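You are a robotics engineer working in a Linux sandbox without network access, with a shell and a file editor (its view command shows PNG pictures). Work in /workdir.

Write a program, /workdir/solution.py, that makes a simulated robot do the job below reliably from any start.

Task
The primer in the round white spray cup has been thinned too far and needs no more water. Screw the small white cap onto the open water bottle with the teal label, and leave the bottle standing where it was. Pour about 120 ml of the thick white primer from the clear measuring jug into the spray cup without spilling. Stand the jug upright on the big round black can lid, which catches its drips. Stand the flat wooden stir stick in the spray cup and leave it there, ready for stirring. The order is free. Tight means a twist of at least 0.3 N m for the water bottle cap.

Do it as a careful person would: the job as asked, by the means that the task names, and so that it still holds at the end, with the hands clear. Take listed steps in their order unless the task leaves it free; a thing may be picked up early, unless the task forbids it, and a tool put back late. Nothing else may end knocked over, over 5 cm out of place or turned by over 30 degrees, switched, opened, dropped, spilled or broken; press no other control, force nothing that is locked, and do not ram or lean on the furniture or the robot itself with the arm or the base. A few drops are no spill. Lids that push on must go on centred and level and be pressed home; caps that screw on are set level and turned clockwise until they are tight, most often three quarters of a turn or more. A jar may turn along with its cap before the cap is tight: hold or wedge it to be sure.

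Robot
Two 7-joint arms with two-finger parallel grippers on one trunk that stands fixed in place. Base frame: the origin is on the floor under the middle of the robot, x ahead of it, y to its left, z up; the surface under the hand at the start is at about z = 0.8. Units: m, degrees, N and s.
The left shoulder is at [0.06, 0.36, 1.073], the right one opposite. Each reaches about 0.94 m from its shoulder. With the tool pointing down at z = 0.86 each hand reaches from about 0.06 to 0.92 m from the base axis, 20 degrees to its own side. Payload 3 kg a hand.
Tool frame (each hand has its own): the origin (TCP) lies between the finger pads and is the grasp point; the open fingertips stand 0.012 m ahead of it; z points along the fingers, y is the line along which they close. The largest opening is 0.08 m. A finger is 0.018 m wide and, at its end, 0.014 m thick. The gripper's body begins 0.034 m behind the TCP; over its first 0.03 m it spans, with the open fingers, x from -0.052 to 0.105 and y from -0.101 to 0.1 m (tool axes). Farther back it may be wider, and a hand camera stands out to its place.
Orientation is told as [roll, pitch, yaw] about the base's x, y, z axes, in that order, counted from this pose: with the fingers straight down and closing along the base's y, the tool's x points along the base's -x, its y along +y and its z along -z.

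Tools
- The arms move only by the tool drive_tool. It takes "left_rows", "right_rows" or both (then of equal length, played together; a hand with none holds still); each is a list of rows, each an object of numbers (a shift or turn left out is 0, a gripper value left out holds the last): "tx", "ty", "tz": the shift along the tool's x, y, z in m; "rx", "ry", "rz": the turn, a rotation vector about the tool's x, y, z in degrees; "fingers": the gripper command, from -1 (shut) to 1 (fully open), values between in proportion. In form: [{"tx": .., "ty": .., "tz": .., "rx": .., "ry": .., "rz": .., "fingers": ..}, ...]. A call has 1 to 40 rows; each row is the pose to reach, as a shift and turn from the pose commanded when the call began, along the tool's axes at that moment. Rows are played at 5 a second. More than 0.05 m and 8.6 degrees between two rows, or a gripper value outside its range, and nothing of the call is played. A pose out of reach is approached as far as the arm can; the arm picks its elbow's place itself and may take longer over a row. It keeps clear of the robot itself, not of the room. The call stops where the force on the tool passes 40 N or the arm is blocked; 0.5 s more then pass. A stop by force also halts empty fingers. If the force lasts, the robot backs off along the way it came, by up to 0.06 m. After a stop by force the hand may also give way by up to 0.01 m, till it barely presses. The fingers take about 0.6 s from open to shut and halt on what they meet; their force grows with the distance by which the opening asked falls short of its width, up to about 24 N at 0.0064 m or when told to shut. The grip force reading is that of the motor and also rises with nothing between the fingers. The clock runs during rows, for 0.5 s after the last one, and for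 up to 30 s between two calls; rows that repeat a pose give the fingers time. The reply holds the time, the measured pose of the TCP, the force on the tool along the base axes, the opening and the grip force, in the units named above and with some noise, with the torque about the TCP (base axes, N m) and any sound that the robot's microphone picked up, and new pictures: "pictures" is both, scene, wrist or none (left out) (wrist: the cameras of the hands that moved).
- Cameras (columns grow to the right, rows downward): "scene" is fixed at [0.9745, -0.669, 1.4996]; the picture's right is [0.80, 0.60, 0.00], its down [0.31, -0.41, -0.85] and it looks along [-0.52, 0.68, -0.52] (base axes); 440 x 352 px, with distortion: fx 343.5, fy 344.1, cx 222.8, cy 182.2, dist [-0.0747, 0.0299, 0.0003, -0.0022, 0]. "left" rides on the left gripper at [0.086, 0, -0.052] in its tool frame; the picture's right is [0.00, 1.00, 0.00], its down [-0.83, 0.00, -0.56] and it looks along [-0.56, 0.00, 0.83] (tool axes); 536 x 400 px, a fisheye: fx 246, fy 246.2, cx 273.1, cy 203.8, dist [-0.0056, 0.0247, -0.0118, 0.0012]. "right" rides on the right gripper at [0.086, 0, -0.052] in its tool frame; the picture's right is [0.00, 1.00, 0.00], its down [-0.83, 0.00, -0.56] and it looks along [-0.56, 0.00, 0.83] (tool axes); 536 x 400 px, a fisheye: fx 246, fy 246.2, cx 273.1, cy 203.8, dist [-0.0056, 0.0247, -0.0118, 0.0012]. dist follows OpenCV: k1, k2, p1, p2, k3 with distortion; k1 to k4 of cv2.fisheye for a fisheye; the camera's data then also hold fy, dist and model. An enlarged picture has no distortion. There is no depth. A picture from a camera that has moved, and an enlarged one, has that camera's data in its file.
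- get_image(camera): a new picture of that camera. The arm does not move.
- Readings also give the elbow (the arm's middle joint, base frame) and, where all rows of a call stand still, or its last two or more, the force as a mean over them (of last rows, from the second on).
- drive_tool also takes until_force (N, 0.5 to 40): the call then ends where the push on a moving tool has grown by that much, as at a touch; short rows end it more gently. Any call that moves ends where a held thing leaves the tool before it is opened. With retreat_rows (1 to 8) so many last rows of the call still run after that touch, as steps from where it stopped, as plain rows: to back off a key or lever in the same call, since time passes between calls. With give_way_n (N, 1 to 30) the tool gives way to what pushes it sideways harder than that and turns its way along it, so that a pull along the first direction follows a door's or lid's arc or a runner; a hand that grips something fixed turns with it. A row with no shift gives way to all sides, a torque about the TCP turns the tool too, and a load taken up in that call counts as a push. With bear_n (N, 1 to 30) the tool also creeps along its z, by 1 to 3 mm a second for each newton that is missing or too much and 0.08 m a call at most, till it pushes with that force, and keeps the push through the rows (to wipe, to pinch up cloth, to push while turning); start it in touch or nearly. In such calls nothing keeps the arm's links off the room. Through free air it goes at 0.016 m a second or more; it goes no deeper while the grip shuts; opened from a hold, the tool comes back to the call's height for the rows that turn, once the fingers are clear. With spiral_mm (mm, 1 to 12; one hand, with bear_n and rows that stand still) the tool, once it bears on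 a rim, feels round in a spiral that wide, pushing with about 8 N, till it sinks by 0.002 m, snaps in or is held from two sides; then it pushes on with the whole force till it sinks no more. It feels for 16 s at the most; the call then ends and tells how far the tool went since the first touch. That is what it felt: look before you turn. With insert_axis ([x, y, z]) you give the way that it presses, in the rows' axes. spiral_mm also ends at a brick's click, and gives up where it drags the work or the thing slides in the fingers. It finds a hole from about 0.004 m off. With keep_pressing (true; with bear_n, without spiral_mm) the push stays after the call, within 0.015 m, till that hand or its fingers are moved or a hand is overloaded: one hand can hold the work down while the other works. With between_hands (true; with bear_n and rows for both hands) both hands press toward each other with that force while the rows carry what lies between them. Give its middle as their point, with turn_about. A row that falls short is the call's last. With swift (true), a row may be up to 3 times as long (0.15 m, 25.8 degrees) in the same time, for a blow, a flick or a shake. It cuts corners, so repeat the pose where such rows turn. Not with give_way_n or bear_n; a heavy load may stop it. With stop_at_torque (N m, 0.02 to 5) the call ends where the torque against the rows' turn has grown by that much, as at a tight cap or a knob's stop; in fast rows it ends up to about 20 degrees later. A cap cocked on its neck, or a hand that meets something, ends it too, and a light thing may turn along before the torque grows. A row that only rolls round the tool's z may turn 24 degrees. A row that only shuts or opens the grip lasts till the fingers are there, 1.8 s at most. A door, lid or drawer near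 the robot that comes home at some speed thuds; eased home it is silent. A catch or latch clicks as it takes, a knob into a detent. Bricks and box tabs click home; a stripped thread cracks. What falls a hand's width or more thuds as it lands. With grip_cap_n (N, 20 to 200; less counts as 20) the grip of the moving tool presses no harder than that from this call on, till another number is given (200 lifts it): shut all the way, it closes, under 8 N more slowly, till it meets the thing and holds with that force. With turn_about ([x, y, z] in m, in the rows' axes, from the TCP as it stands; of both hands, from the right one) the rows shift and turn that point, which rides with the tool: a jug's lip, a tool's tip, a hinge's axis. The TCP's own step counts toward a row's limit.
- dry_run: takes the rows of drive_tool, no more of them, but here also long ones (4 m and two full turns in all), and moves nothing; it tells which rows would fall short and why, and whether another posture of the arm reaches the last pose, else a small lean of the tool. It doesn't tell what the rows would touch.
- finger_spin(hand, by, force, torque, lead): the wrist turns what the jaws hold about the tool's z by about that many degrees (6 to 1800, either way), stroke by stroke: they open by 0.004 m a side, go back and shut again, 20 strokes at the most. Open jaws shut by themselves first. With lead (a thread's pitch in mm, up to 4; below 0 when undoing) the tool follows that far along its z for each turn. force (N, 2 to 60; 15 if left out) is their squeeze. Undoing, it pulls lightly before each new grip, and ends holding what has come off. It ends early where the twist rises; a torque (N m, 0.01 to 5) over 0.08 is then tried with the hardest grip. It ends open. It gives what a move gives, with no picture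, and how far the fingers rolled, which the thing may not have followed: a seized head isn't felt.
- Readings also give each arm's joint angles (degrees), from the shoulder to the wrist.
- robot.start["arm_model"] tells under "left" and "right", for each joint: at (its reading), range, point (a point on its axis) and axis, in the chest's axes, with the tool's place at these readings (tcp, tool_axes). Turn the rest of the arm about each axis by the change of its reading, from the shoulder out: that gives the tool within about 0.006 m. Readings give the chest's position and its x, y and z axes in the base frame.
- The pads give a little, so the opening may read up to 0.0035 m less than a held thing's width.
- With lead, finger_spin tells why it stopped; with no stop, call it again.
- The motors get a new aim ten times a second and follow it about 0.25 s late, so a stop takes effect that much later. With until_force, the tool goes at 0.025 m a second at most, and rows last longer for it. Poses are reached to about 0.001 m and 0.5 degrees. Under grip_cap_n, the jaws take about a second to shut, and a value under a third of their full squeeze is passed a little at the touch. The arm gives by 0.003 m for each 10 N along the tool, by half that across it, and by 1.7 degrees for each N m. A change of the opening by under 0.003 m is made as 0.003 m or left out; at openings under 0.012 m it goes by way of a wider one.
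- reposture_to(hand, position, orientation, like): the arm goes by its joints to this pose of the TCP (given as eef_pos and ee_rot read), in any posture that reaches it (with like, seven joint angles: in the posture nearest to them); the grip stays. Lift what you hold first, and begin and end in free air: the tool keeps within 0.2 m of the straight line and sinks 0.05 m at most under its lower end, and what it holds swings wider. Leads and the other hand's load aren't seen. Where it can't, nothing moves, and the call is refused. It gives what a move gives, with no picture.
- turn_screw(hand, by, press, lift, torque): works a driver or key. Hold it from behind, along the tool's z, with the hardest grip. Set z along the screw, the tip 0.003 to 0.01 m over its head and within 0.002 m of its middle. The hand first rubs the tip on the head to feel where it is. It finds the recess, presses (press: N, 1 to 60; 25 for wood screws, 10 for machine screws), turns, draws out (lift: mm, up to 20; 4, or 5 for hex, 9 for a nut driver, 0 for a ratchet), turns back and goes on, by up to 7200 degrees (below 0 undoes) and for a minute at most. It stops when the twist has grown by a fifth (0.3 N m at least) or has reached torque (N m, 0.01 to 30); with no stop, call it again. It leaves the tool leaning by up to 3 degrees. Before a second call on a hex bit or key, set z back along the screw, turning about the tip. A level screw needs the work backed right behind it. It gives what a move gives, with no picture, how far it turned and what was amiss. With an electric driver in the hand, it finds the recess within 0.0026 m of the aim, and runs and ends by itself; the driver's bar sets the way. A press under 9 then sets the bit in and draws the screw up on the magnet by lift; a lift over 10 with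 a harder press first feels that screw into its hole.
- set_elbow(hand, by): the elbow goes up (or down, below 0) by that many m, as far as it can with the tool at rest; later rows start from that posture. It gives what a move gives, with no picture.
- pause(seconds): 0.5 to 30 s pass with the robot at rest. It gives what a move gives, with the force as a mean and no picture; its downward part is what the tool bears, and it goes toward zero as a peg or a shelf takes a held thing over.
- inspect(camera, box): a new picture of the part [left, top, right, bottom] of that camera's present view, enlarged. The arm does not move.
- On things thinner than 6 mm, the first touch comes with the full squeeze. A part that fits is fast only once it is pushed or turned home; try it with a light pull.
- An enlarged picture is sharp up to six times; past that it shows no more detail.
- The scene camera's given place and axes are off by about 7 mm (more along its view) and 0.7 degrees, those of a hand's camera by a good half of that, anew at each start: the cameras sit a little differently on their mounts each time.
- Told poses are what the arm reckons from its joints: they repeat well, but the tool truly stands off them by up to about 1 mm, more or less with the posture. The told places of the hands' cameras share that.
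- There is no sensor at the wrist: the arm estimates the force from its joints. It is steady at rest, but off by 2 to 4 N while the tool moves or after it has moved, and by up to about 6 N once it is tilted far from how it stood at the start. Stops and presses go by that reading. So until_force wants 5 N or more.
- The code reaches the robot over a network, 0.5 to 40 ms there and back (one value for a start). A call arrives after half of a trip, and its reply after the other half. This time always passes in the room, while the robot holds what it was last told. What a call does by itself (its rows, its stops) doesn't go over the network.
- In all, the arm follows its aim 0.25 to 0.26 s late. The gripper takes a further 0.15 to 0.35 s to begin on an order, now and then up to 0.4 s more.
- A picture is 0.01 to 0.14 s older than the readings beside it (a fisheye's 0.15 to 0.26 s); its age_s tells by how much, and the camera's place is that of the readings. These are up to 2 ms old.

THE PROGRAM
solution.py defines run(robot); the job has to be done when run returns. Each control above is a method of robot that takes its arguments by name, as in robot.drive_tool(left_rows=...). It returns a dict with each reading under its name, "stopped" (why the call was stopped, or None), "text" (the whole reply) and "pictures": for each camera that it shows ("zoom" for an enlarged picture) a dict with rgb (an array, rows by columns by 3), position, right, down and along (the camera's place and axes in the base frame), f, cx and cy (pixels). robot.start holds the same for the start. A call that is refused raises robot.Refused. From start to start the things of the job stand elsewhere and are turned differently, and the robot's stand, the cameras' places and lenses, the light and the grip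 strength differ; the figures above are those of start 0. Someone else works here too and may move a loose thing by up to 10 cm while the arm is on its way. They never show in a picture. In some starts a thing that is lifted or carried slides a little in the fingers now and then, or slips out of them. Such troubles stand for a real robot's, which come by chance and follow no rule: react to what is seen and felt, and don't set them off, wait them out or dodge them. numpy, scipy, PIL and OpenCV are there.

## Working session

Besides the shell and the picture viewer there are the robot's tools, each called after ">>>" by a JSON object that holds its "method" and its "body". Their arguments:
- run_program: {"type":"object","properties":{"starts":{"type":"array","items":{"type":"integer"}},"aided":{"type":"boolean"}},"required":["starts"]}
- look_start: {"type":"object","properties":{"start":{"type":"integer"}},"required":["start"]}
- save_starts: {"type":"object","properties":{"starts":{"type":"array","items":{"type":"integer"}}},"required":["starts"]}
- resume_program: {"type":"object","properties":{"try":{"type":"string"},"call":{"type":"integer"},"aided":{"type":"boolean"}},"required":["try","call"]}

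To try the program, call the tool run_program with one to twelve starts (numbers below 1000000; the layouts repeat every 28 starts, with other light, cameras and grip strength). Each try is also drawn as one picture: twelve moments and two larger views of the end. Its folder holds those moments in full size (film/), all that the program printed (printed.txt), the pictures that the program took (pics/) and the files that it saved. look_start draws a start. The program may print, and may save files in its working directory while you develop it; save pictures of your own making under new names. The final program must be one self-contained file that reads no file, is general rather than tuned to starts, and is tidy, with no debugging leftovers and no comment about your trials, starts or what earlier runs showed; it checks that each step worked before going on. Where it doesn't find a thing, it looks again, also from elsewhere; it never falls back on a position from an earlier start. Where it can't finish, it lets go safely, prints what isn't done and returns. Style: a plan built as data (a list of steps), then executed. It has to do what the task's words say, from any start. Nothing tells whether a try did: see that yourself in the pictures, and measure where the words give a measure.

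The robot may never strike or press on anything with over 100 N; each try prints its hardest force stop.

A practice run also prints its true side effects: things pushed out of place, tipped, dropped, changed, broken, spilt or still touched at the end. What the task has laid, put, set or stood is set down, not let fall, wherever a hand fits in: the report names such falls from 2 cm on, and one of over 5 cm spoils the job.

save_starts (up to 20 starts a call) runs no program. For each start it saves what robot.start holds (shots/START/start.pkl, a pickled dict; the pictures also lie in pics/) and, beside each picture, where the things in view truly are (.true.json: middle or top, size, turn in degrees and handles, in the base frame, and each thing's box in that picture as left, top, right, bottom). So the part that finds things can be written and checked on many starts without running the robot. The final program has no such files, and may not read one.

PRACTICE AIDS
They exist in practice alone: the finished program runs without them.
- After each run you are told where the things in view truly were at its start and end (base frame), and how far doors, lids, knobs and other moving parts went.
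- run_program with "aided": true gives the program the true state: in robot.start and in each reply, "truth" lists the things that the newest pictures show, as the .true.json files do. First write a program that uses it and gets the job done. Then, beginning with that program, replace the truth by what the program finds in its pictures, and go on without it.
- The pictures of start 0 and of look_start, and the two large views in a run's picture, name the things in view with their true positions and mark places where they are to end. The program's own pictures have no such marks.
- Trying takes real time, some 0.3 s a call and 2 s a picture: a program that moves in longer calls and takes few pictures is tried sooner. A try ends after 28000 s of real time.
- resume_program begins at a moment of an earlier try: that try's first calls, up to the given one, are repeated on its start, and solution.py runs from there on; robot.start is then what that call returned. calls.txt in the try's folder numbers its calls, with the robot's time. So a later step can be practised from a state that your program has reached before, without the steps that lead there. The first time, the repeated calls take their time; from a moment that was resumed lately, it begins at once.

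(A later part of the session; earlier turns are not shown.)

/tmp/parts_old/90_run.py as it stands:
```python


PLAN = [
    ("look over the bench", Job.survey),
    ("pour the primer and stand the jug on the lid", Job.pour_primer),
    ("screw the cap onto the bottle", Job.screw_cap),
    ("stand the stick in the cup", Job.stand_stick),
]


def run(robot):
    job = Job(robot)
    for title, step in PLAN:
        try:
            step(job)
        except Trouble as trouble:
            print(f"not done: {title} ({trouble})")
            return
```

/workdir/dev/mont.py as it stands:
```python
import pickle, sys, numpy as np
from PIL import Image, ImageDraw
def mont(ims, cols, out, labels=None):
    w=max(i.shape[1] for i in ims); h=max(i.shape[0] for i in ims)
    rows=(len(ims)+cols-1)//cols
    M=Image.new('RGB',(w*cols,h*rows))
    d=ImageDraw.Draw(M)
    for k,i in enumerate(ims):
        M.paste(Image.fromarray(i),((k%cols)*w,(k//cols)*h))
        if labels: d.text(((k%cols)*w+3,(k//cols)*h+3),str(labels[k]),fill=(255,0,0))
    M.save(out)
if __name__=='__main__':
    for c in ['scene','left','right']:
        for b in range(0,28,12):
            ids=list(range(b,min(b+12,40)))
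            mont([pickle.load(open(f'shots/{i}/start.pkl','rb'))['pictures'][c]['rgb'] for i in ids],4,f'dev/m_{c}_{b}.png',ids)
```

```bash
cd /workdir && cat parts/75_cap.py parts/80_stick.py parts/90_run.py dev/hooks.py dev/x2.py
```

```text
# ----------------------------------------------------------------------------- capping the bottle

SCREWER, HOLDER = "right", "left"
CAP_BODY = circle(0.005 * Z, 0.015, 8)
SEATED = BOTTLE_TOP - 0.0048                     # the height of the cap's open end when it rests on the thread


class Cap:
    """One hand holds the bottle while the other seats the cap and screws it tight."""

    def __init__(self, bench):
        self.bench, self.rig = bench, bench.rig
        self.offset = None                       # of the held cap's open end, in the tool's frame
        self.tight = False

    def is_tight(self):
        return self.tight

    def examine_neck(self):
        bench = self.bench
        bench.need("bottle")
        bottle = bench.things["bottle"]
        bench.hover(SCREWER, bottle.p, 1.125)
        view = self.rig.zoom(SCREWER, at(bottle.p, BOTTLE_TOP), 0.03)
        bench.things["bottle"], share = fit_neck(view, bottle, unit(at(self.rig.tool(HOLDER).R[:, 1], 0)))
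        expect(share > 0.3, "the bottle's open neck is not where it was")

    def examine_cap(self):
        bench = self.bench
        bench.need("cap", "bottle")
        cap = bench.things["cap"]
        bench.hover(SCREWER, cap.p, 1.12)
        bench.things["cap"], share = fit_round([self.rig.zoom(SCREWER, cap.p, 0.04)], "cap", cap)
        expect(share > 0.4, "the cap is not where it was")

    def grasp_cap(self):
        bench, rig = self.bench, self.rig
        self.examine_cap()
        cap, points, options = bench.things["cap"], hand_points(0.046), []
        for yaw, lean in itertools.product(range(0, 360, 15), (0, 8, -8, 15, -15, -25)):
            grasp = Pose(cap.p + (FINGERTIP + 0.0001 * abs(lean)) * Z, tool_axes(yaw, lean))
            gap = min(clearance(bench.things, (grasp + up * Z) @ points, ["cap"]) for up in (0, 0.05))
            options.append((3 * bool(lean) + abs(lean) / 30 + strain(SCREWER, grasp) + crowding(gap, 0.004, 0.025)
                            + bench.turning(SCREWER, grasp), SCREWER, grasp, lean))
        _, grasp, lean = bench.choose(options, lambda hand, grasp, _: bench.way_to(hand, grasp), "the cap")
        rig.move(SCREWER, bench.way_to(SCREWER, grasp + 0.03 * Z), opening=0.046)
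        rig.zoom(SCREWER, cap.p, 0.04)
        bench.confirm("cap", SCREWER)
        rig.move(SCREWER, [grasp], pace=0.15, until_force=8)
        bench.take(SCREWER, "cap", (0.026, 0.033), CAP_BODY)
        return lean

    def take_cap(self):
        """Take the cap with the fingers straight down; where the bottle is in the way, shift the cap first."""
        for _ in range(3):
            if not self.grasp_cap():
                self.offset, share = fit_held_cap([self.rig.zoom(SCREWER, self.rig.tool(SCREWER) @ (0.008 * Z), 0.025)])
                return
            self.shift_cap()
        raise Trouble("there is no room to take the cap level")

    def shift_cap(self):
        bench, rig = self.bench, self.rig
        grasp, points, options = rig.tool(SCREWER), hand_points(0.046), []
        for way, far in itertools.product(range(0, 360, 20), (0.04, 0.07, 0.1, 0.15, 0.2)):
            goal = grasp + far * heading(way)
            if bench.is_bare(goal.p) and clearance(bench.things, at(goal.p, BENCH)[None]) > 0.04:
                room = clearance(bench.things, at(goal.p, BENCH)[None], ["stick", "lid"])
                cost = 10 * (0.3 * far - min(room, 0.14)) + crowding(clearance(bench.things, goal @ points), 0.01, 0.03)
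                low = [grasp + 0.008 * Z, goal + 0.008 * Z]
                gap = min(clearance(bench.things, pose @ points) for pose in paced(low[0], low[1:], 0.5))
                options.append((cost + crowding(gap, 0.004, 0.02), SCREWER, low, goal))
                options.append((cost + 2, SCREWER, bench.way_to(SCREWER, low[-1]), goal))

        def way_of(hand, waypoints, goal):
            return waypoints + [Pose(goal.p, tool_axes(wrist_roll(hand, goal)[0]))]

        _, waypoints, goal = bench.choose(options, way_of, "a free place for the cap")
        rig.move(SCREWER, waypoints, pace=0.4)
        bench.lower(SCREWER, goal)
        bench.release(SCREWER)
        bench.things["cap"] = Pose(at(goal.p, BENCH))

    def screwing_pose(self):
        neck = at(self.bench.things["bottle"].p, SEATED + FINGERTIP)
        return Pose(neck, tool_axes(azimuth(neck - shoulder(SCREWER)) - 45 * SIDES[SCREWER]))

    def hold_bottle(self):
        bench, rig = self.bench, self.rig
        bench.park(SCREWER)
        bottle, options = bench.things["bottle"], []
        out = azimuth(bottle.p - shoulder(HOLDER))
        for way, (lean, roll, height) in itertools.product(out + np.arange(-80, 81, 10), ((76, 0, 0.905), (86, 180, 0.89))):
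            grasp = Pose(at(bottle.p, height) - 0.005 * heading(way), tool_axes(way, lean) @ turn(Z, roll))
            before = grasp + -0.06 * heading(way)
            gap = min(clearance(bench.things, pose @ OPEN_HAND, ["bottle"]) for pose in (grasp, before))
            options.append((strain(HOLDER, grasp, before) + crowding(gap, 0.012, 0.05) + roll / 360, HOLDER, before, grasp))
        screwing = self.screwing_pose()
        turning = bench.way_to(SCREWER, screwing) + [screwing @ Pose(R=turn(Z, angle)) for angle in (60, 0, -60)]
        _, before, grasp = bench.choose(options, lambda hand, before, grasp: bench.way_to(hand, before) + [grasp],
                                        "hold the bottle", lambda joints: bench.rehearse(SCREWER, turning, joints)[0])
        rig.move(HOLDER, bench.way_to(HOLDER, before), opening=0.08)
        bench.confirm("bottle", HOLDER)
        rig.move(HOLDER, [grasp], pace=0.2, until_force=8)
        width = rig.grip(HOLDER, 0.056)
        bench.held[HOLDER] = Hold("bottle", rig.tool(HOLDER), OPEN_HAND)

    def seat_cap(self):
        rig = self.rig
        self.examine_neck()
        offset, share = fit_held_cap([rig.zoom(SCREWER, rig.tool(SCREWER) @ (0.008 * Z), 0.025)])
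        seat = self.screwing_pose() @ Pose((0, -self.offset[1], 0))
        rig.move(SCREWER, sweep(SCREWER, rig.tool(SCREWER), seat + 0.04 * Z) + [seat + 0.022 * Z], pace=0.5)
        offset1, share1 = fit_held_cap([rig.zoom(SCREWER, rig.tool(SCREWER) @ (0.008 * Z), 0.025)])
        rig.follow({SCREWER: [seat + -0.004 * Z]}, pace=0.04, until_force=5)
        offset2, share2 = fit_held_cap([rig.zoom(SCREWER, rig.tool(SCREWER) @ (0.008 * Z), 0.025)])
        first = rig.tool(SCREWER).p - seat.p
        reply = rig.call("drive_tool", **{f"{SCREWER}_rows": [{"tz": 0.0}] * 3}, bear_n=8, spiral_mm=4)
        say("  cap", np.round(self.offset * 1000, 1), np.round(offset * 1000, 1), round(share, 2), np.round(offset1 * 1000, 1), round(share1, 2), np.round(offset2 * 1000, 1), round(share2, 2),
              "touch", np.round(first * 1000, 1), "spiral", np.round((rig.tool(SCREWER).p - seat.p) * 1000, 1), reply["stopped"])
        rig.zoom(SCREWER, rig.tool(SCREWER) @ (0.008 * Z), 0.025)
        del self.bench.held[SCREWER]

    def tighten(self):
        bench, rig = self.bench, self.rig
        rig.grip(HOLDER, 0.048)
        reply = rig.call("finger_spin", hand=SCREWER, by=540, force=24, torque=0.45, lead=3)
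        rig.move(SCREWER, [rig.tool(SCREWER) + 0.04 * Z], pace=0.4)
        rig.zoom(SCREWER, at(bench.things["bottle"].p, BOTTLE_TOP), 0.03)
        bench.park(SCREWER)
        bench.release(HOLDER)
        bench.park(HOLDER)
        self.tight = True


# ----------------------------------------------------------------------------- standing the stick

class Stick:
    """Takes the stick by its edges, turns it upright and stands it on the cup's floor, paddle down."""

    def __init__(self, bench):
        self.bench, self.rig = bench, bench.rig
        self.hand = self.grip = self.stood = None
        self.standing = False

    def is_standing(self):
        return self.standing

    def examine_stick(self):
        bench = self.bench
        bench.need("stick", "cup")
        bench.examine_cup(nearest_hand(bench.things["cup"].p))
        stick = bench.things["stick"]
        middle = stick @ (STICK_LENGTH / 2 * X)
        hand = nearest_hand(middle)
        bench.hover(hand, middle, 1.14, -28)
        bench.things["stick"], share = fit_stick([self.rig.zoom(hand, middle, 0.17)], stick)
        expect(share > 0.6, "the stick is not where it was")

    def way_into_cup(self, hand, start, grip, stood):
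        centred = Pose(at(self.bench.things["cup"].p, stood.p[2]), stood.R) @ grip
        load = np.concatenate([OPEN_HAND, grip.inverse() @ STICK_OUTLINE])
        return self.bench.way_to(hand, centred + 0.14 * Z, load, start) + [centred + 0.03 * Z, stood @ grip + 0.012 * Z]

    def plan(self):
        bench = self.bench
        bench.park(*SIDES)
        stick, cup = bench.things["stick"], bench.things["cup"]
        points, options = hand_points(0.044), []
        for hand, along, yaw in itertools.product(SIDES, (0.195, 0.242, 0.285), (180, 0)):
            grip = Pose((along, 0, FINGERTIP), tool_axes(yaw))
            cost = (abs(along - 0.2) * 5 + strain(hand, stick @ grip)
                    + crowding(clearance(bench.things, stick @ grip @ points, ["stick"]), 0.004, 0.025))
            for way, lean in itertools.product(azimuth(cup.p - shoulder(hand)) + np.arange(-90, 91, 15), (5, -5)):
                stood = Pose(at(cup.p, BENCH + 0.008) + 0.0028 * lean * heading(way), turn(Z, way) @ turn(Y, lean - 90))
                tool = stood @ grip
                total = cost + strain(hand, tool, tool + 0.22 * Z) + 0.2 * (lean < 0)
                if total < math.inf:
                    gap = min(clearance(bench.things, pose @ points) for pose in (tool, tool @ Pose(-0.06 * Z)))
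                    options.append((total + crowding(gap, 0.012, 0.04), hand, grip, stood))

        def way_of(hand, grip, stood):
            return bench.way_to(hand, stick @ grip) + self.way_into_cup(hand, stick @ grip, grip, stood)

        self.hand, self.grip, self.stood = bench.choose(options, way_of, "stand the stick")

    def take_stick(self):
        bench, rig, hand = self.bench, self.rig, self.hand
        grasp = bench.things["stick"] @ self.grip
        rig.move(hand, bench.way_to(hand, grasp + 0.03 * Z), opening=0.044)
        bench.confirm("stick", hand)
        rig.move(hand, [grasp], pace=0.15, until_force=8)
        bench.take(hand, "stick", (0.018, 0.031), STICK_OUTLINE)
        rig.look(hand)

    def stand_stick(self):
        bench, rig, hand = self.bench, self.rig, self.hand
        cup = bench.things["cup"]
        waypoints = self.way_into_cup(hand, rig.tool(hand), self.grip, self.stood)
        rig.move(hand, waypoints[:-2], pace=0.8)
        bench.confirm("cup", hand)
        rig.zoom(OTHER[hand], cup.p + 0.22 * Z, 0.22)
        rig.move(hand, waypoints[-2:], pace=0.3, until_force=8)
        bench.lower(hand, self.stood @ self.grip)
        bench.release(hand)
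        bench.things["stood stick"] = cup
        rig.look(hand)
        bench.park(hand)
        rig.zoom(hand, cup.p + 0.15 * Z, 0.2), rig.zoom(OTHER[hand], cup.p + 0.15 * Z, 0.2)
        self.standing = True


# ----------------------------------------------------------------------------- the plan

Step = namedtuple("Step", "title is_done actions")
ATTEMPTS = 4


def make_plan(bench):
    primer, cap, stick = Primer(bench), Cap(bench), Stick(bench)
    return [
        Step("pour about 120 ml of primer into the spray cup", primer.is_poured,
             [primer.examine_jug, primer.plan_pour, primer.take_jug, primer.tip_jug, primer.stand_jug, primer.examine_jug]),
        Step("stand the jug on the can lid", primer.is_on_lid,
             [primer.examine_jug, primer.plan_carry, primer.take_jug, primer.stand_jug, primer.examine_jug]),
        Step("screw the cap onto the water bottle", cap.is_tight,
             [cap.examine_neck, cap.take_cap, cap.hold_bottle, cap.seat_cap, cap.tighten]),
        Step("stand the stir stick in the spray cup", stick.is_standing,
             [stick.examine_stick, stick.plan, stick.take_stick, stick.stand_stick]),
    ]


def carry_out(step, bench):
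    """Work at a step until it is done; after trouble, clear the hands and look afresh."""
    for _ in range(ATTEMPTS):
        try:
            for action in step.actions:
                if step.is_done() and not bench.held:
                    return
                action()
        except Trouble as trouble:
            print(f"{step.title}: {trouble}")
            bench.clear_hands()
            bench.survey()


def run(robot):
    bench = Bench(robot)
    plan = make_plan(bench)
    try:
        for step in plan:
            carry_out(step, bench)
        bench.clear_hands()
    except Trouble as trouble:
        print(f"giving up: {trouble}")
    for step in plan:
        if not step.is_done():
            print(f"not done: {step.title}")


# ---- dev hooks: log calls, truth and pictures
import pickle as _pk, sys as _sys, time as _time
np.set_printoptions(precision=4, suppress=True, linewidth=200)
_NM={'cup':'spray cup','jug':'measuring jug','cap':'water bottle cap','lid':'primer can lid','bottle':'water bottle','can':'primer can','stick':'stir stick'}
_T={}; _LOG=[]; _VIEWS=[]; _TXT=[]; _OBJ={}
def _tpose(n):
    t=_T.get(_NM.get(n))
    if t is None: return None
    c=at(t['centre'],0.8)
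    if n=='jug': return Pose(c-0.0145*heading(t['yaw']),turn(Z,t['yaw']+180))
    if n=='stick': return Pose(c+0.1525*heading(t['yaw']),turn(Z,t['yaw']+180))
    return Pose(c)
def _stack():
    f=_sys._getframe(2); out=[]
    while f is not None:
        if isinstance(f.f_locals.get('self'),(Bench,Primer,Cap,Stick)) and len(f.f_code.co_name)>1 and not f.f_code.co_name.startswith(('_','<')): out.append(f.f_code.co_name)
        f=f.f_back
    return '/'.join(out[::-1])
def say(*a): _TXT.append(' '.join(str(x) for x in a))
_print=print
def print(*a): _print(*a); say('PRINT',*a)
_call=Rig.call
def _logged(self,name,**a):
    t0=_time.time(); r=_call(self,name,**a); dt=_time.time()-t0; where=_stack(); s=self.state; n=len(_LOG)+1
    held={x.name:h for h,x in _OBJ['bench'].held.items()} if hasattr(_OBJ.get('bench'),'held') else {}; notes=[]
    for t in r.get('truth') or []:
        k=[k for k,v in _NM.items() if v==t['name']]; old=_T.get(t['name'])
        if k and old and k[0] not in held and (np.linalg.norm(np.subtract(old['centre'],t['centre']))>0.004 or abs(wrap(old['yaw']-t['yaw']))>8):
            notes.append('  MOVED %s %s y%s -> %s y%s t%s'%(k[0],old['centre'],old['yaw'],t['centre'],t['yaw'],t['tilt']))
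        if k and k[0] in held and k[0]!='bottle' and name=='drive_tool':
            notes.append('  inhand %s %s t%s'%(k[0],np.round(1000*(self.tool(held[k[0]]).inverse()@np.array(t['centre']))).astype(int),t['tilt']))
        _T[t['name']]=dict(t)
    _LOG.append(dict(name=name,where=where,args={k:(v if 'rows' not in k else len(v)) for k,v in a.items()},truth={k:dict(v) for k,v in _T.items()},fresh=[t['name'] for t in r.get('truth') or []],
        read={k:v for k,v in r.items() if k not in('pictures','truth')}))
    hs=[h for h in SIDES if h+'_rows' in a or a.get('hand')==h]
    if name=='dry_run':
        if any('fall short' in k for k in r): say(n,where,'DRY FAIL',r['text'][:160].replace('\n',' '))
    elif hs:
        h=hs[0]; say(n,'%.0fs'%s['clock'],where,h[0],np.array(s[h+'_eef_pos']),'w',s[h+'_width'],'F',s[h+'_ft_force'],'q',np.round(s[h+'_joint angles']).astype(int),('STOP '+r['stopped'][:110]) if r['stopped'] else '',('HEARD %s'%r['heard']) if r.get('heard') else '')
        if name=='finger_spin': say('   ',{k:v for k,v in r.items() if not k.startswith(('left_','right_','chest','text','truth','pictures'))},r['left_grasp_force'])
    for x in notes: say(x)
    return r
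Rig.call=_logged
_view=Rig.view
def _kept(self,hand,picture):
    v=_view(self,hand,picture)
    _VIEWS.append(dict(n=len(_LOG),where=_stack(),hand=hand,pic={k:(cv2.imencode('.png',x)[1] if k=='rgb' else x) for k,x in picture.items()},tool=(v.tool.p,v.tool.R),width=v.opening,truth={k:dict(t) for k,t in _T.items()},
        things={k:(p.p,p.R) for k,p in _OBJ['bench'].things.items()},held={h:(x.name,x.grasp.p,x.grasp.R) for h,x in _OBJ['bench'].held.items()}))
    return v
Rig.view=_kept
def _report(cls,name):
    f=getattr(cls,name)
    def g(self,*a,**k):
        r=f(self,*a,**k); o=[]
        for n,p in _OBJ['bench'].things.items():
            t=_tpose(n)
            if name=='survey' or n in name or (n,name)==('bottle','examine_neck'):
                o.append(('%s %+.1f,%+.1f'%(n,*(1000*(p.p-t.p)[:2]))+(' %+.1fdeg'%wrap(yaw_of(p)-yaw_of(t)) if n in('jug','stick') else '')) if t else '%s %s'%(n,p.p[:2].round(3)))
        say('  =',name,*o,('full %.0f left %.0f poured %.0f tilt %.1f'%(self.full,self.left,self.full-self.left,getattr(self,'tilt',0)) if 'jug' in name else '')); return r
    setattr(cls,name,g)
for _c in (Bench,Primer,Cap,Stick):
    for _n in [n for n in vars(_c) if n.startswith(('examine','survey'))]: _report(_c,_n)
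_init=Bench.__init__
def _keep(self,robot):
    _OBJ['bench']=self; _init(self,robot)
    for t in robot.start.get('truth') or []: _T[t['name']]=dict(t)
Bench.__init__=_keep
_run=run
def run(robot):
    t0=_time.time()
    try: _run(robot)
    except Exception:
        import traceback; print(traceback.format_exc()[-900:])
    finally:
        open('log.txt','w').write('\n'.join(_TXT)+'\n')
        _pk.dump(dict(log=_LOG,views=_VIEWS,mount=_OBJ['bench'].rig.mount),open('log.pkl','wb'))
        _print('calls',len(_LOG),'clock',_OBJ['bench'].rig.state['clock'],'real %.0f'%(_time.time()-t0))

_conf=Bench.confirm
def _confirm(self,name,hand):
    _conf(self,name,hand)
    t=_tpose(name)
    if t is not None and apart(t.p,self.things[name].p)>0.012:
        raise Trouble('(aided) %s moved'%name)
Bench.confirm=_confirm
```

```bash
cd /workdir && cat dev/t_plan.py dev/load.py dev/t_conf.py dev/t_spot.py dev/t_pour.py; ls runs; ls runs/012_start12 | head -30
```

```text
# offline planning test with a fake rig that tracks by the arm model
exec(open('/workdir/dev/t_spot.py').read().split("if __name__")[0])
from reach import truth
class FakeRig(Rig):
    def __init__(s,S):
        chest=Pose(S['chest position'],np.transpose(S['chest axes'])); s.arms={h:Arm(S['arm_model'][h],chest) for h in SIDES}
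        s.q={h:np.radians(S[h+'_joint angles']) for h in SIDES}; s.state={}; s.w={h:0.08 for h in SIDES}; s.mount={h:np.zeros(6) for h in SIDES}
    def tool(s,h): return s.arms[h].frames(s.q[h])[2]
    def joints(s,h): return s.q[h]
    def opening(s,h): return s.w[h]
    def can_follow(s,h,w): return True
    def follow(s,paths,pace=1,opening=None,settle=2,**o):
        for h,w in paths.items():
            if o.get('until_force')==5: w=[w[-1]+0.012*Z]
            for p in paced(s.tool(h),w):
                q=s.arms[h].track(s.q[h],p)
                if q is None: OUT.append('SHORT '+sys._getframe(2).f_code.co_name); return 'short'
                s.q[h]=q
        if o.get('until_force')==5: return 'touch'
    def call(s,name,**a):
        if name=='reposture_to': s.q[a['hand']]=np.radians(a['like']); OUT.append('rp')
        return {'stopped':None,'fingers rolled':0}
    def grip(s,h,o): return {'take_jug':0.005}.get(sys._getframe(2).f_code.co_name,0.029)
    def look(s,h): pass
    def zoom(s,*a): pass
def say(*a): pass
OUT=[]; LEVEL=[0.047]
fit_round=lambda v,n,g:(g,1); fit_primer=lambda v,g:(g.p,LEVEL[0],1); fit_neck=lambda v,g,s=0:(g,1); fit_stick=lambda v,g:(g,1); fit_held_cap=lambda v:(np.array([0,0,.0128]),1)
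def fakebench(i):
    S=pickle.load(open(f'shots/{i}/start.pkl','rb')); T=truth(i); j=Bench.__new__(Bench); j.rig=FakeRig(S); j.rest_joints={}; j.held={}
    j.things={n:tpose(T,n) for n in NM if NM[n] in T}
    j.things['cap']=j.things['lid']+(-0.01,-0.53,0); x0=j.things['cap'].p[0]
    j.is_bare=lambda p:x0-0.12<p[0]<x0+0.03; j.confirm=lambda *a:None
    for h in SIDES:
        j.rig.follow({h:sweep(h,j.rig.tool(h),rest_pose(h))}); j.rest_joints[h]=j.rig.q[h]
    return j
_ch=Bench.choose
def choose(self,options,way_of,what,further=None):
    t0=time.time(); o=_ch(self,options,way_of,what,further); c=[x[0] for x in options if all(a is b or np.isscalar(a) and a==b for a,b in zip(x[1:],o))][0]
    r=self.rehearse(o[0],way_of(*o))[0]
    if 'look' not in what: OUT.append('%s[%s] %.1f+%.1f'%(what[-7:],o[0][0],c,r)+(' %.0fs'%(time.time()-t0) if time.time()-t0>3 else ''))
    return o
Bench.choose=choose
if __name__=='__main__':
  for i in map(int,sys.argv[1:]):
    j=fakebench(i); OUT.clear(); t0=time.time()
    fit_spout=lambda v,f:(yaw_of(j.things['jug']),1)
    plan=make_plan(j)
    for step in plan[:1]+plan[2:]:
        try:
            for a in step.actions: a()
        except Trouble as e:
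            OUT.append('FAIL '+a.__name__+' '+str(e)); j.held={}
            for h in SIDES: j.rig.q[h]=j.rest_joints[h]
    print(i,' | '.join(OUT),'%.0fs'%(time.time()-t0),flush=True)
import glob, pickle, sys, time, os
from PIL import Image, ImageDraw
for _f in sorted(glob.glob('/workdir/parts/*.py')): exec(compile(open(_f).read(),_f,'exec'))
np.set_printoptions(precision=4,suppress=True,linewidth=200)
sys.path.insert(0,'/workdir/dev')
from mont import mont
def toolpose(d): return Pose(d['pos'],Rotation.from_euler('xyz',d['rot'],degrees=True).as_matrix()@DOWN)
def mkview(d,mount=np.zeros(6)): return View(d['pic'],toolpose(d),d['width'],mount)
def dataset(run):
    data=pickle.load(open(run+'/data.pkl','rb'))
    mf=run+'/mount.pkl'
    if not os.path.exists(mf):
        pickle.dump({h:calibrate([mkview(d) for d in data if d['hand']==h and d['tag'].startswith('survey')])[0] for h in('left','right')},open(mf,'wb'))
    m=pickle.load(open(mf,'rb'))
    V={}
    for d in data:
        v=mkview(d,m[d['hand']]); v.truth=d['truth']; V[d['tag']+(d['hand'][0] if d['tag'].startswith('survey') else '')]=v
    return V,data[-1]['truth']
def draw(v,pts=(),col=(255,0,0),img=None,sc=1):
    im=np.clip(v.rgb,0,255).astype(np.uint8).copy() if img is None else img
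    if sc!=1 and img is None: im=cv2.resize(im,None,fx=sc,fy=sc,interpolation=cv2.INTER_CUBIC)
    if len(pts):
        for u in (v.project(np.asarray(pts).reshape(-1,3))+0.5)*sc-0.5:
            if np.all(np.abs(u)<5000): cv2.circle(im,(int(round(u[0])),int(round(u[1]))),0,col,-1)
    return im
def runviews(run,where=''):
    D=pickle.load(open(run+'/log.pkl','rb')); out=[]
    for d in D['views']:
        if where in d['where']+'$':
            pic=dict(d['pic']); pic['rgb']=cv2.imdecode(pic['rgb'],1)
            v=View(pic,Pose(*d['tool']),d['width'],D['mount'][d['hand']]); v.truth=d['truth']; v.where=d['where']; v.n=d['n']; v.hand=d['hand']; v.things={k:Pose(*x) for k,x in d.get('things',{}).items()}; v.held=d.get('held'); out.append(v)
    return out
def u8(v,sc=1): return cv2.resize(np.clip(v.rgb,0,255).astype(np.uint8),None,fx=sc,fy=sc,interpolation=cv2.INTER_AREA)
exec(open('/workdir/dev/t_spot.py').read().split("if __name__")[0])
runs=sorted(glob.glob('runs/012_*')); rng=np.random.default_rng(0)
def jug(v,k):
    f,h,q=fit_primer(v,k); return q,apart(f,k.p)
def cap(v,k):
    f,q=fit_round([v],'cap',k); return q,apart(f.p,k.p)
def stick(v,k):
    f,q=fit_stick([v],k); return q,apart(f.p,k.p)
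def lid(v,k):
    f,q=fit_round([v],'lid',k); return q,apart(f.p,k.p)
def cup(v,k):
    f,q=fit_round([v],'cup',k); return q,apart(f.p,k.p)
for w,name,f,k_ in (('take_jug/confirm','jug',jug,0),('grasp_cap$','cap',cap,0),('take_stick/confirm','stick',stick,0),('stand_jug/confirm','lid',lid,0),('tip_jug$','cup',cup,0)):
    o=[];neg=[]
    for run in runs:
        V=runviews(run,w)
        if not V: continue
        v=V[k_]; k=v.things[name]
        o.append('%.2f/%.0f'%(f(v,k)[0],1000*f(v,k)[1]))
        for _ in range(8):
            q,d=f(v,k+rng.uniform(0.025,0.1)*heading(rng.uniform(0,360)))
            if d<0.01: neg.append(q)
    print(w,' '.join(o),'| neg',np.sort(neg)[-4:].round(2),flush=True)
exec(open('/workdir/dev/load.py').read())
NM={'cup':'spray cup','jug':'measuring jug','cap':'water bottle cap','lid':'primer can lid','bottle':'water bottle','can':'primer can','stick':'stir stick'}
def tpose(T,n):
    if NM[n] not in T: return None
    t=T[NM[n]]; c=at(t['centre'],0.8)
    if n=='jug': return Pose(c-0.0145*heading(t['yaw']),turn(Z,t['yaw']+180))
    if n=='stick': return Pose(c+0.1525*heading(t['yaw']),turn(Z,t['yaw']+180))
    return Pose(c)
def err(a,b): return '%+.1f,%+.1f'%tuple(1000*(a.p-b.p)[:2])
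if __name__=='__main__':
  for i in range(12):
    V,T=dataset(f'runs/008_start{i}'); vs=[v for k,v in V.items() if k.startswith('survey')]
    t0=time.time(); o=[]
    st,s=spot_stick(vs); t=tpose(T,'stick'); o.append('stick %s %.1f s%.2f'%(err(st,t),wrap(yaw_of(st)-yaw_of(t)),s))
    st,s=fit_stick([V['stick_z']],st); o.append('-> %s %.1f q%.2f'%(err(st,t),wrap(yaw_of(st)-yaw_of(t)),s))
    c,s=spot(vs,'cap',taken=[(st@(x*X),0.024) for x in np.arange(0,0.31,0.01)]); t=tpose(T,'cap'); o.append('| cap %s s%.2f'%(err(c,t),s))
    c,s=fit_round(vs,'cap',c); o.append('-> %s q%.2f'%(err(c,t),s))
    c,s=spot(vs,'cup'); t=tpose(T,'cup'); c,s=fit_round([V['cup_z']],'cup',c); o.append('| cup %s q%.2f'%(err(c,t),s))
    c,s=spot(vs,'jug'); t=tpose(T,'jug'); f,h,q=fit_primer(V['jug_z'],c); y,m=fit_spout(V['jug_z'],f); o.append('| jug %s h%.1f q%.2f yaw %.0f m%.2f'%(err(Pose(f),t),h*1000,q,wrap(y-yaw_of(t)),m))
    print(i,*o,'%.0fs'%(time.time()-t0))
exec(open('/workdir/dev/load.py').read())
def tool_of(r,h): return Pose(r[h+'_eef_pos'],Rotation.from_euler('xyz',r[h+'_ee_rot'],degrees=True).as_matrix()@DOWN)
if __name__=='__main__':
 for run in sorted(sum([glob.glob('runs/'+a+'*') for a in sys.argv[1:]],[])):
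    D=pickle.load(open(run+'/log.pkl','rb')); L=D['log']
    V=runviews(run,'examine_jug$'); lv=[]
    for v in V:
        t=v.truth['measuring jug']; foot=at(np.array(t['centre'])-0.0145*heading(t['yaw']),0.808 if t['centre'][2]>0.877 else 0.8)
        f,h,q=fit_primer(v,Pose(foot)); lv.append((v.hand[0],millilitres(h),q))
    k=0
    for i,c in enumerate(L):
        if c['name']=='pause' and c['args']['seconds']>=10:
            d=[x for x in D['views'] if x['n']>i and x['held']][0]; hand=list(d['held'])[0]; _,gp,gR=d['held'][hand]
            d0=[x for x in D['views'] if x['n']<i and 'jug' in x['things']][-1]; grip=Pose(*d0['things']['jug']).inverse()@Pose(gp,gR)
            jug=tool_of(c['read'],hand)@grip.inverse(); tilt=np.degrees(np.arccos(jug.R[2,2])); t=c['truth']['measuring jug']
            side=np.degrees(np.arcsin(jug.R[2,1]))
            cen=jug.inverse()@np.array(t['centre'])
            print(run[5:],hand[0],'around %.0f lean %.0f'%(wrap(azimuth(grip.p)-180),np.degrees(np.arcsin(grip.R[2,0]))),'tilt meas %.2f true %s'%(tilt,t['tilt']),'c',np.round(1000*(cen-[-0.0145,0,0.0725]),1),
               '%s %.0f(%.2f) -> %s %.0f(%.2f)'%(*lv[k],*lv[k+1]),'excess %.0f'%(kept_at(tilt)-lv[k+1][1]),'F',c['read'][hand+'_grasp_force'],c['read'][hand+'_width']); k+=1
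003_start0
004_start1
005_start0
006_start0
007_start5
008_start0
008_start1
008_start10
008_start11
008_start2
008_start3
008_start4
008_start5
008_start6
008_start7
008_start8
008_start9
009_start4
010_start5
011_start0
011_start1
011_start14
011_start2
011_start21
011_start9
012_start12
012_start13
012_start15
012_start16
012_start17
012_start18
012_start19
012_start20
012_start22
012_start23
012_start24
012_start25
calls.txt
film
film.png
log.pkl
log.txt
pics
printed.txt
solution.py
```

View /workdir/start0/pics/000_scene.png

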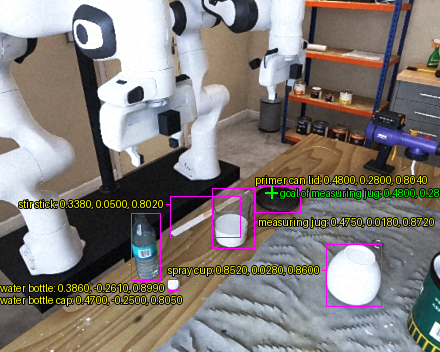

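```bash
cd /workdir && cut -c1-190 runs/012_start12/log.txt | grep -v inhand | head -120; grep -h "  cap " runs/012_*/log.txt | grep -v inhand | cut -c1-260
```

```text
1 2s examine_jug/need/survey l [0.4601 0.1999 1.1397] w 0.08 F [-1.0, 1.4, 0.8] q [  7  -2  10 108  10 106  17]  
2 4s examine_jug/need/survey l [0.6    0.22   1.1706] w 0.08 F [-1.7, 1.1, -0.4] q [  6  -1   9 105   0  76  14]  
3 8s examine_jug/need/survey l [0.4997 0.2498 1.1498] w 0.08 F [-1.5, 0.4, 0.6] q [ 11 -19   3 127   1  72 -67]  
4 11s examine_jug/need/survey l [0.5497 0.25   1.1495] w 0.08 F [-0.6, 0.0, 1.0] q [  20  -10   -6  119   -1   72 -151]  
5 17s examine_jug/need/survey l [0.3407 0.5408 1.2389] w 0.08 F [0.8, -0.2, -0.8] q [-26 -40  -5 131  -3  90 -29]  
  = survey cup +2.6,-0.3 jug +0.8,+0.0 -78.0deg lid +0.2,+2.3 bottle +0.9,-1.6 stick +1.0,-1.6 +0.0deg cap +0.8,-4.8 can [1.278 0.223] 
7 32s examine_jug/hover l [0.5853 0.168  1.0921] w 0.08 F [0.2, -0.5, 0.2] q [-7 13 28 98  0 87 21]  
  = examine_jug jug +1.3,-0.5 -1.0deg full 408 left 408 poured 0 tilt 0.0
9 34s plan_pour/examine_cup l [0.6669 0.2665 1.1005] w 0.08 F [0.4, -1.5, 0.8] q [-13  11  23 101  -5  69   3]  
  = examine_cup cup +1.9,-0.5 
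11 36s plan_pour/park l [0.3389 0.5384 1.2402] w 0.08 F [0.5, -0.8, -0.5] q [-31 -40  -1 131  -1  90 -32]  
13 41s take_jug l [0.488  0.1253 0.9703] w 0.028 F [0.6, -0.6, 0.7] q [-12  -3  42 138  -2  44  -8]  
16 44s take_jug l [0.4864 0.1245 0.9203] w 0.028 F [-1.3, -0.1, 1.7] q [-12   4  41 140 -11  37  -1]  
17 46s take_jug/take l [0.4865 0.1247 0.9204] w 0.0045 F [-0.3, 0.6, 0.6] q [-12   4  41 140 -11  37  -1]  
19 47s take_jug l [0.4865 0.124  0.9505] w 0.004 F [-0.3, -0.6, -5.6] q [-12   0  42 138  -5  42  -5]  
21 54s tip_jug l [0.7654 0.1588 1.0505] w 0.003 F [-0.8, -0.3, -4.7] q [-17  25  35 104  29  24  -2]  
25 56s tip_jug l [0.7621 0.1647 1.0217] w 0.003 F [-1.1, 0.9, -5.6] q [-23  29  42 107  38  18 -13]  
26 62s tip_jug l [0.7488 0.1827 1.045 ] w 0.003 F [-0.3, 0.9, -4.7] q [-45  37  68 112  58  10 -41]  
32 81s tip_jug l [0.7624 0.1646 1.021 ] w 0.003 F [-0.6, 0.8, -4.6] q [-23  29  42 107  39  17 -14]  
34 86s tip_jug l [0.7658 0.1591 1.049 ] w 0.003 F [-2.0, 1.3, -4.9] q [-16  25  34 104  30  24  -2]  
36 92s stand_jug l [0.5335 0.3262 0.9613] w 0.003 F [-1.0, 0.4, -2.9] q [-20  -3  26 140  -4  44  12]  
39 96s stand_jug/lower l [0.5344 0.3245 0.9346] w 0.003 F [0.5, 0.5, -3.3] q [-20   0  26 141  -6  40  14] STOP stopped in row 16 (left hand): the force on the tool changed by as much as was
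40 98s stand_jug/release l [0.5344 0.3248 0.9346] w 0.006 F [0.1, -1.1, 2.0] q [-20   0  26 140  -6  40  13]  
41 99s stand_jug/release l [0.5344 0.3248 0.9346] w 0.0097 F [0.1, -1.0, 2.0] q [-20   0  26 140  -6  40  13]  
42 101s stand_jug/release l [0.5344 0.3248 0.9346] w 0.0138 F [0.0, -1.1, 1.8] q [-20   0  26 140  -6  40  13]  
43 102s stand_jug/release l [0.5344 0.3248 0.9346] w 0.0278 F [0.1, -1.0, 1.9] q [-20   0  26 140  -6  40  13]  
44 104s stand_jug/release l [0.5343 0.3212 0.9945] w 0.0278 F [0.9, 0.1, -0.3] q [-19  -7  25 138  -1  49  10]  
46 106s examine_jug/hover l [0.5956 0.3826 1.0936] w 0.0278 F [-0.9, 0.3, -0.9] q [-21   9  20 102  -3  88   0]  
  = examine_jug jug +1.0,-0.1 +1.0deg full 408 left 271 poured 138 tilt 64.3
48 108s examine_neck/hover/park l [0.3402 0.5411 1.2402] w 0.0278 F [0.5, -0.2, 0.1] q [-32 -40  -1 131   0  89 -32]  
50 112s examine_neck/hover r [ 0.5795 -0.0253  1.0493] w 0.08 F [-0.3, 0.4, 0.9] q [ 6 26 29 88 -2 84 35]  
  = examine_neck bottle -0.5,-0.0 
53 114s take_cap/grasp_cap/examine_cap/hover r [ 0.586  -0.1547  1.044 ] w 0.08 F [0.0, -0.2, 1.9] q [ -4  16  26 101   0  82  22]  
  = examine_cap cap -0.1,-0.4 
56 118s take_cap/grasp_cap r [ 0.5199 -0.1501  0.8426] w 0.046 F [-1.6, -0.9, 0.9] q [ -2  18  25 136 -16  28  81]  
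60 120s take_cap/grasp_cap r [ 0.5206 -0.1505  0.8125] w 0.046 F [0.1, 0.0, 2.2] q [  0  23  22 135 -20  25  84]  
61 122s take_cap/grasp_cap/take r [ 0.5206 -0.1505  0.8126] w 0.0293 F [0.1, -0.4, 2.2] q [  0  23  22 135 -20  25  83]  
63 126s hold_bottle/park r [ 0.3384 -0.5395  1.2411] w 0.0293 F [-1.4, -1.0, 0.7] q [-11 -42 -14 130 -10  91 -22]  
64 hold_bottle/choose DRY FAIL left hand would fall short: row 12, 13, 14 (row 12: the arm would meet the robot's body; short by 0.007 m and 45.0 degrees; another posture of the arm reaches 
66 134s hold_bottle l [ 0.4544 -0.0555  0.8892] w 0.0795 F [0.9, -0.1, 3.3] q [  29   48   44  114 -103  114  -30]  
69 138s hold_bottle l [ 0.508  -0.0264  0.8899] w 0.0795 F [0.3, 0.2, 3.7] q [  24   46   41  115 -107  109  -32]  
70 139s hold_bottle l [ 0.508  -0.0265  0.8901] w 0.0575 F [0.6, 0.1, 4.3] q [  24   46   41  115 -107  109  -32]  
72 143s seat_cap/examine_neck/hover r [ 0.5779 -0.0233  1.0498] w 0.0293 F [0.6, -1.3, 0.4] q [13 24 21 88  2 84 33]  
  = examine_neck bottle -0.8,+0.4 
75 149s seat_cap r [ 0.5123 -0.0238  1.0294] w 0.029 F [0.2, -1.0, 1.3] q [  8   6  29 118  -4  57 -43]  
77 152s seat_cap r [ 0.512  -0.0234  1.0132] w 0.029 F [0.3, -0.5, 3.4] q [  8   7  29 120  -4  54 -42] STOP stopped in row 12 (right hand): the force on the tool changed by as much as was a
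79 156s seat_cap r [ 0.5134 -0.0242  1.008 ] w 0.029 F [-1.4, -0.7, 4.1] q [  8   8  29 120  -4  54 -42] STOP stopped in row 3 (right hand): it sank and bears again, or is held from two side
  cap [-0.3 -0.1 12.2] [-0.8  0.3 12.6] 0.82 [-1.5  0.4 14.2] 0.8 [-1.4  0.6 14.2] 1.0 touch [-0.2  0.2  6.2] spiral [ 1.2 -0.6  1. ] stopped in row 3 (right hand): it sank and bears again, 
81 159s tighten l [ 0.5076 -0.0264  0.8899] w 0.0535 F [1.4, 0.9, 2.6] q [  24   46   41  115 -106  109  -32]  
82 207s tighten r [ 0.5126 -0.024   1.0059] w 0.045 F [2.2, 0.3, 0.2] q [-39  58  93 115 -60  79 -94] STOP the twist at the wrist rose to the torque asked for 
    {'stopped': 'the twist at the wrist rose to the torque asked for', 'clock': 207.0, 'fingers rolled': 264.0, 'strokes': 5} 19.2
  MOVED cap [0.513, -0.024, 0.999] y31.0 -> [0.513, -0.024, 0.997] y120.0 t0
83 209s tighten r [ 0.5122 -0.0236  1.0458] w 0.045 F [0.7, 0.4, 1.0] q [-39  56  97 113 -56  82 -96]  
85 215s tighten/park r [ 0.3409 -0.541   1.24  ] w 0.045 F [1.0, -0.5, 1.4] q [-136   65  141  127  -37  108   11]  
86 220s tighten/park r [ 0.3397 -0.5399  1.2408] w 0.045 F [1.0, -0.3, 0.7] q [-20 -41  -8 130  -6  90 -26]  
87 221s tighten/release l [ 0.5076 -0.0264  0.8898] w 0.058 F [0.3, 3.2, 3.8] q [  24   46   41  115 -106  109  -32]  
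88 222s tighten/release l [ 0.5076 -0.0264  0.8899] w 0.061 F [0.8, 2.5, 3.8] q [  24   46   41  115 -106  109  -32]  
89 224s tighten/release l [ 0.5076 -0.0264  0.8899] w 0.065 F [0.8, 2.6, 3.5] q [  24   46   41  115 -106  109  -32]  
90 225s tighten/release l [ 0.5076 -0.0264  0.8899] w 0.079 F [0.9, 2.5, 3.7] q [  24   46   41  115 -106  109  -32]  
91 227s tighten/release l [ 0.4552 -0.0562  0.8943] w 0.079 F [0.6, 1.4, 3.2] q [  29   47   43  114 -102  113  -30]  
92 234s tighten/park l [0.34   0.5399 1.2409] w 0.079 F [0.3, -0.9, 0.8] q [-34 -40   1 130   0  90 -33]  
93 238s examine_stick/examine_cup l [0.6667 0.2651 1.1002] w 0.079 F [-0.9, 0.4, 1.0] q [-17  12  28 101  -6  69   4]  
  = examine_cup cup +2.3,-0.1 
96 240s examine_stick/hover l [0.4691 0.036  1.0551] w 0.079 F [-0.2, 0.0, -0.4] q [ -3  16  42 102   1  91  25]  
  = examine_stick stick +1.8,-1.3 +0.1deg 
98 244s plan/park l [0.3441 0.5412 1.2409] w 0.079 F [-0.5, -0.8, 0.6] q [-27 -39  -4 130  -2  90 -30]  
100 248s take_stick l [0.4206 0.1373 0.8417] w 0.044 F [0.8, 1.2, -0.2] q [  9   7  21 152  -8  21 -53]  
103 251s take_stick l [0.4216 0.1385 0.8134] w 0.044 F [0.4, -1.3, 1.9] q [ 10  13  18 151 -13  17 -49]  
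104 252s take_stick/take l [0.4216 0.1385 0.8135] w 0.027 F [0.2, -1.3, 2.4] q [ 10  13  18 151 -13  17 -49]  
106 259s stand_stick l [0.7335 0.2598 1.1903] w 0.0267 F [0.4, 1.2, 4.5] q [  -4    3   18  116 -120   42  -50]  
110 266s stand_stick l [0.7473 0.2658 1.0623] w 0.0267 F [-1.0, 0.3, 4.6] q [  -6   16   21  119 -133   53  -37]  
111 268s stand_stick/lower l [0.748  0.2658 1.0493] w 0.0267 F [0.6, 0.4, 4.9] q [  -6   18   21  119 -134   54  -36] STOP stopped in row 9 (left hand): the force on the tool changed by as m
112 269s stand_stick/release l [0.748  0.2659 1.0493] w 0.0297 F [0.4, 1.0, 3.6] q [  -6   17   21  119 -134   54  -36]  
113 270s stand_stick/release l [0.748  0.2659 1.0493] w 0.0338 F [0.2, 0.8, 3.6] q [  -6   17   21  119 -134   54  -36]  
114 271s stand_stick/release l [0.748  0.266  1.0493] w 0.0377 F [0.3, 1.0, 3.6] q [  -6   17   21  119 -134   54  -36]  
115 273s stand_stick/release l [0.748  0.266  1.0493] w 0.0517 F [0.3, 1.0, 3.7] q [  -6   17   21  119 -134   54  -36]  
116 274s stand_stick/release l [0.692  0.2436 1.0542] w 0.0517 F [0.2, 1.3, 3.9] q [  -4   10   23  129 -130   56  -34]  
118 282s stand_stick/park l [0.3386 0.5392 1.239 ] w 0.0517 F [0.4, -1.4, 0.6] q [-27 -41  -4 131  -2  89 -30]  
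  cap [-0.3 -0.1 12.2] [-0.8  0.3 12.6] 0.82 [-1.5  0.4 14.2] 0.8 [-1.4  0.6 14.2] 1.0 touch [-0.2  0.2  6.2] spiral [ 1.2 -0.6  1. ] stopped in row 3 (right hand): it sank and bears again, or is held from two sides; the commanded pose is now the measured one
  cap [-1.6  1.  13.7] [-1.2  0.6 13.7] 0.78 [-1.9  0.7 13.7] 0.76 [-2.1  1.  13.6] 0.89 touch [0.2 0.1 5.2] spiral [-1.9 -2.6  0.2] stopped in row 3 (right hand): it sank and bears again, or is held from two sides; the commanded pose is now the measured one
  cap [-0.7 -0.2 13.1] [-0.9  0.4 13.5] 0.79 [-0.6  0.1 13.5] 0.73 [-0.3 -0.3 13.3] 0.88 touch [-0.7  0.7  0.3] spiral [-1.   2.2  0.2] None
  cap [-1.1  0.1 12.4] [-0.1  0.2 12.7] 0.5 [-0.8  0.3 12.7] 0.49 [-0.7  0.4 12.6] 0.48 touch [ 1.   0.1 -0.7] spiral [ 1.5 -1.7 -0.8] None
  cap [-0.4  0.1 13. ] [ 0.   0.1 12.7] 0.67 [-0.5  1.  13.6] 0.41 [-0.1  1.  13.2] 0.69 touch [ 0.4 -0.7  4.7] spiral [ 0.4  0.2 -0.8] None
  cap [ 0.4  0.6 12.1] [ 0.1  0.4 12.8] 0.72 [ 0.2  0.8 12.7] 0.83 [ 0.2  0.8 12.7] 0.96 touch [-0.3  0.5 -0.7] spiral [ 0.1 -0.5 -0.7] None
  cap [-1.4 -0.5 12.2] [-0.6 -0.1 12.3] 0.5 [-0.6  0.5 12.4] 0.49 [ 0.5  0.3 11. ] 0.54 touch [ 0.4 -0.2 -0.5] spiral [ 4.1 -1.9 -0.7] None
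  cap [ 0.1  0.5 13.5] [-0.4  0.2 15. ] 0.45 [-0.9  0.4 14.6] 0.66 [ 0.5  0.9 13.5] 0.91 touch [-0.2  0.8  0.2] spiral [-1.1  0.9  0.7] None
  cap [-1.5  0.3 12.5] [-1.8  0.3 13.6] 0.83 [-2.   0.3 13.8] 1.0 [-2.   0.1 14.1] 1.0 touch [-0.5  0.2  1. ] spiral [-0.8  0.4  0.8] None
  cap [-0.5 -0.  12.6] [-0.2 -0.1 12.5] 0.88 [-2.1  0.5 18.2] 0.64 [-3.   0.1 19.2] 0.62 touch [0.5 0.3 9.6] spiral [ 5.3 -0.5  4.7] None
  cap [-1.   0.2 12.2] [-0.1  0.4 12. ] 0.65 [-1.4  0.4 15.9] 0.67 [-1.   0.2 15.2] 0.58 touch [-0.4 -0.   7.2] spiral [2.2 0.1 2.1] None
```

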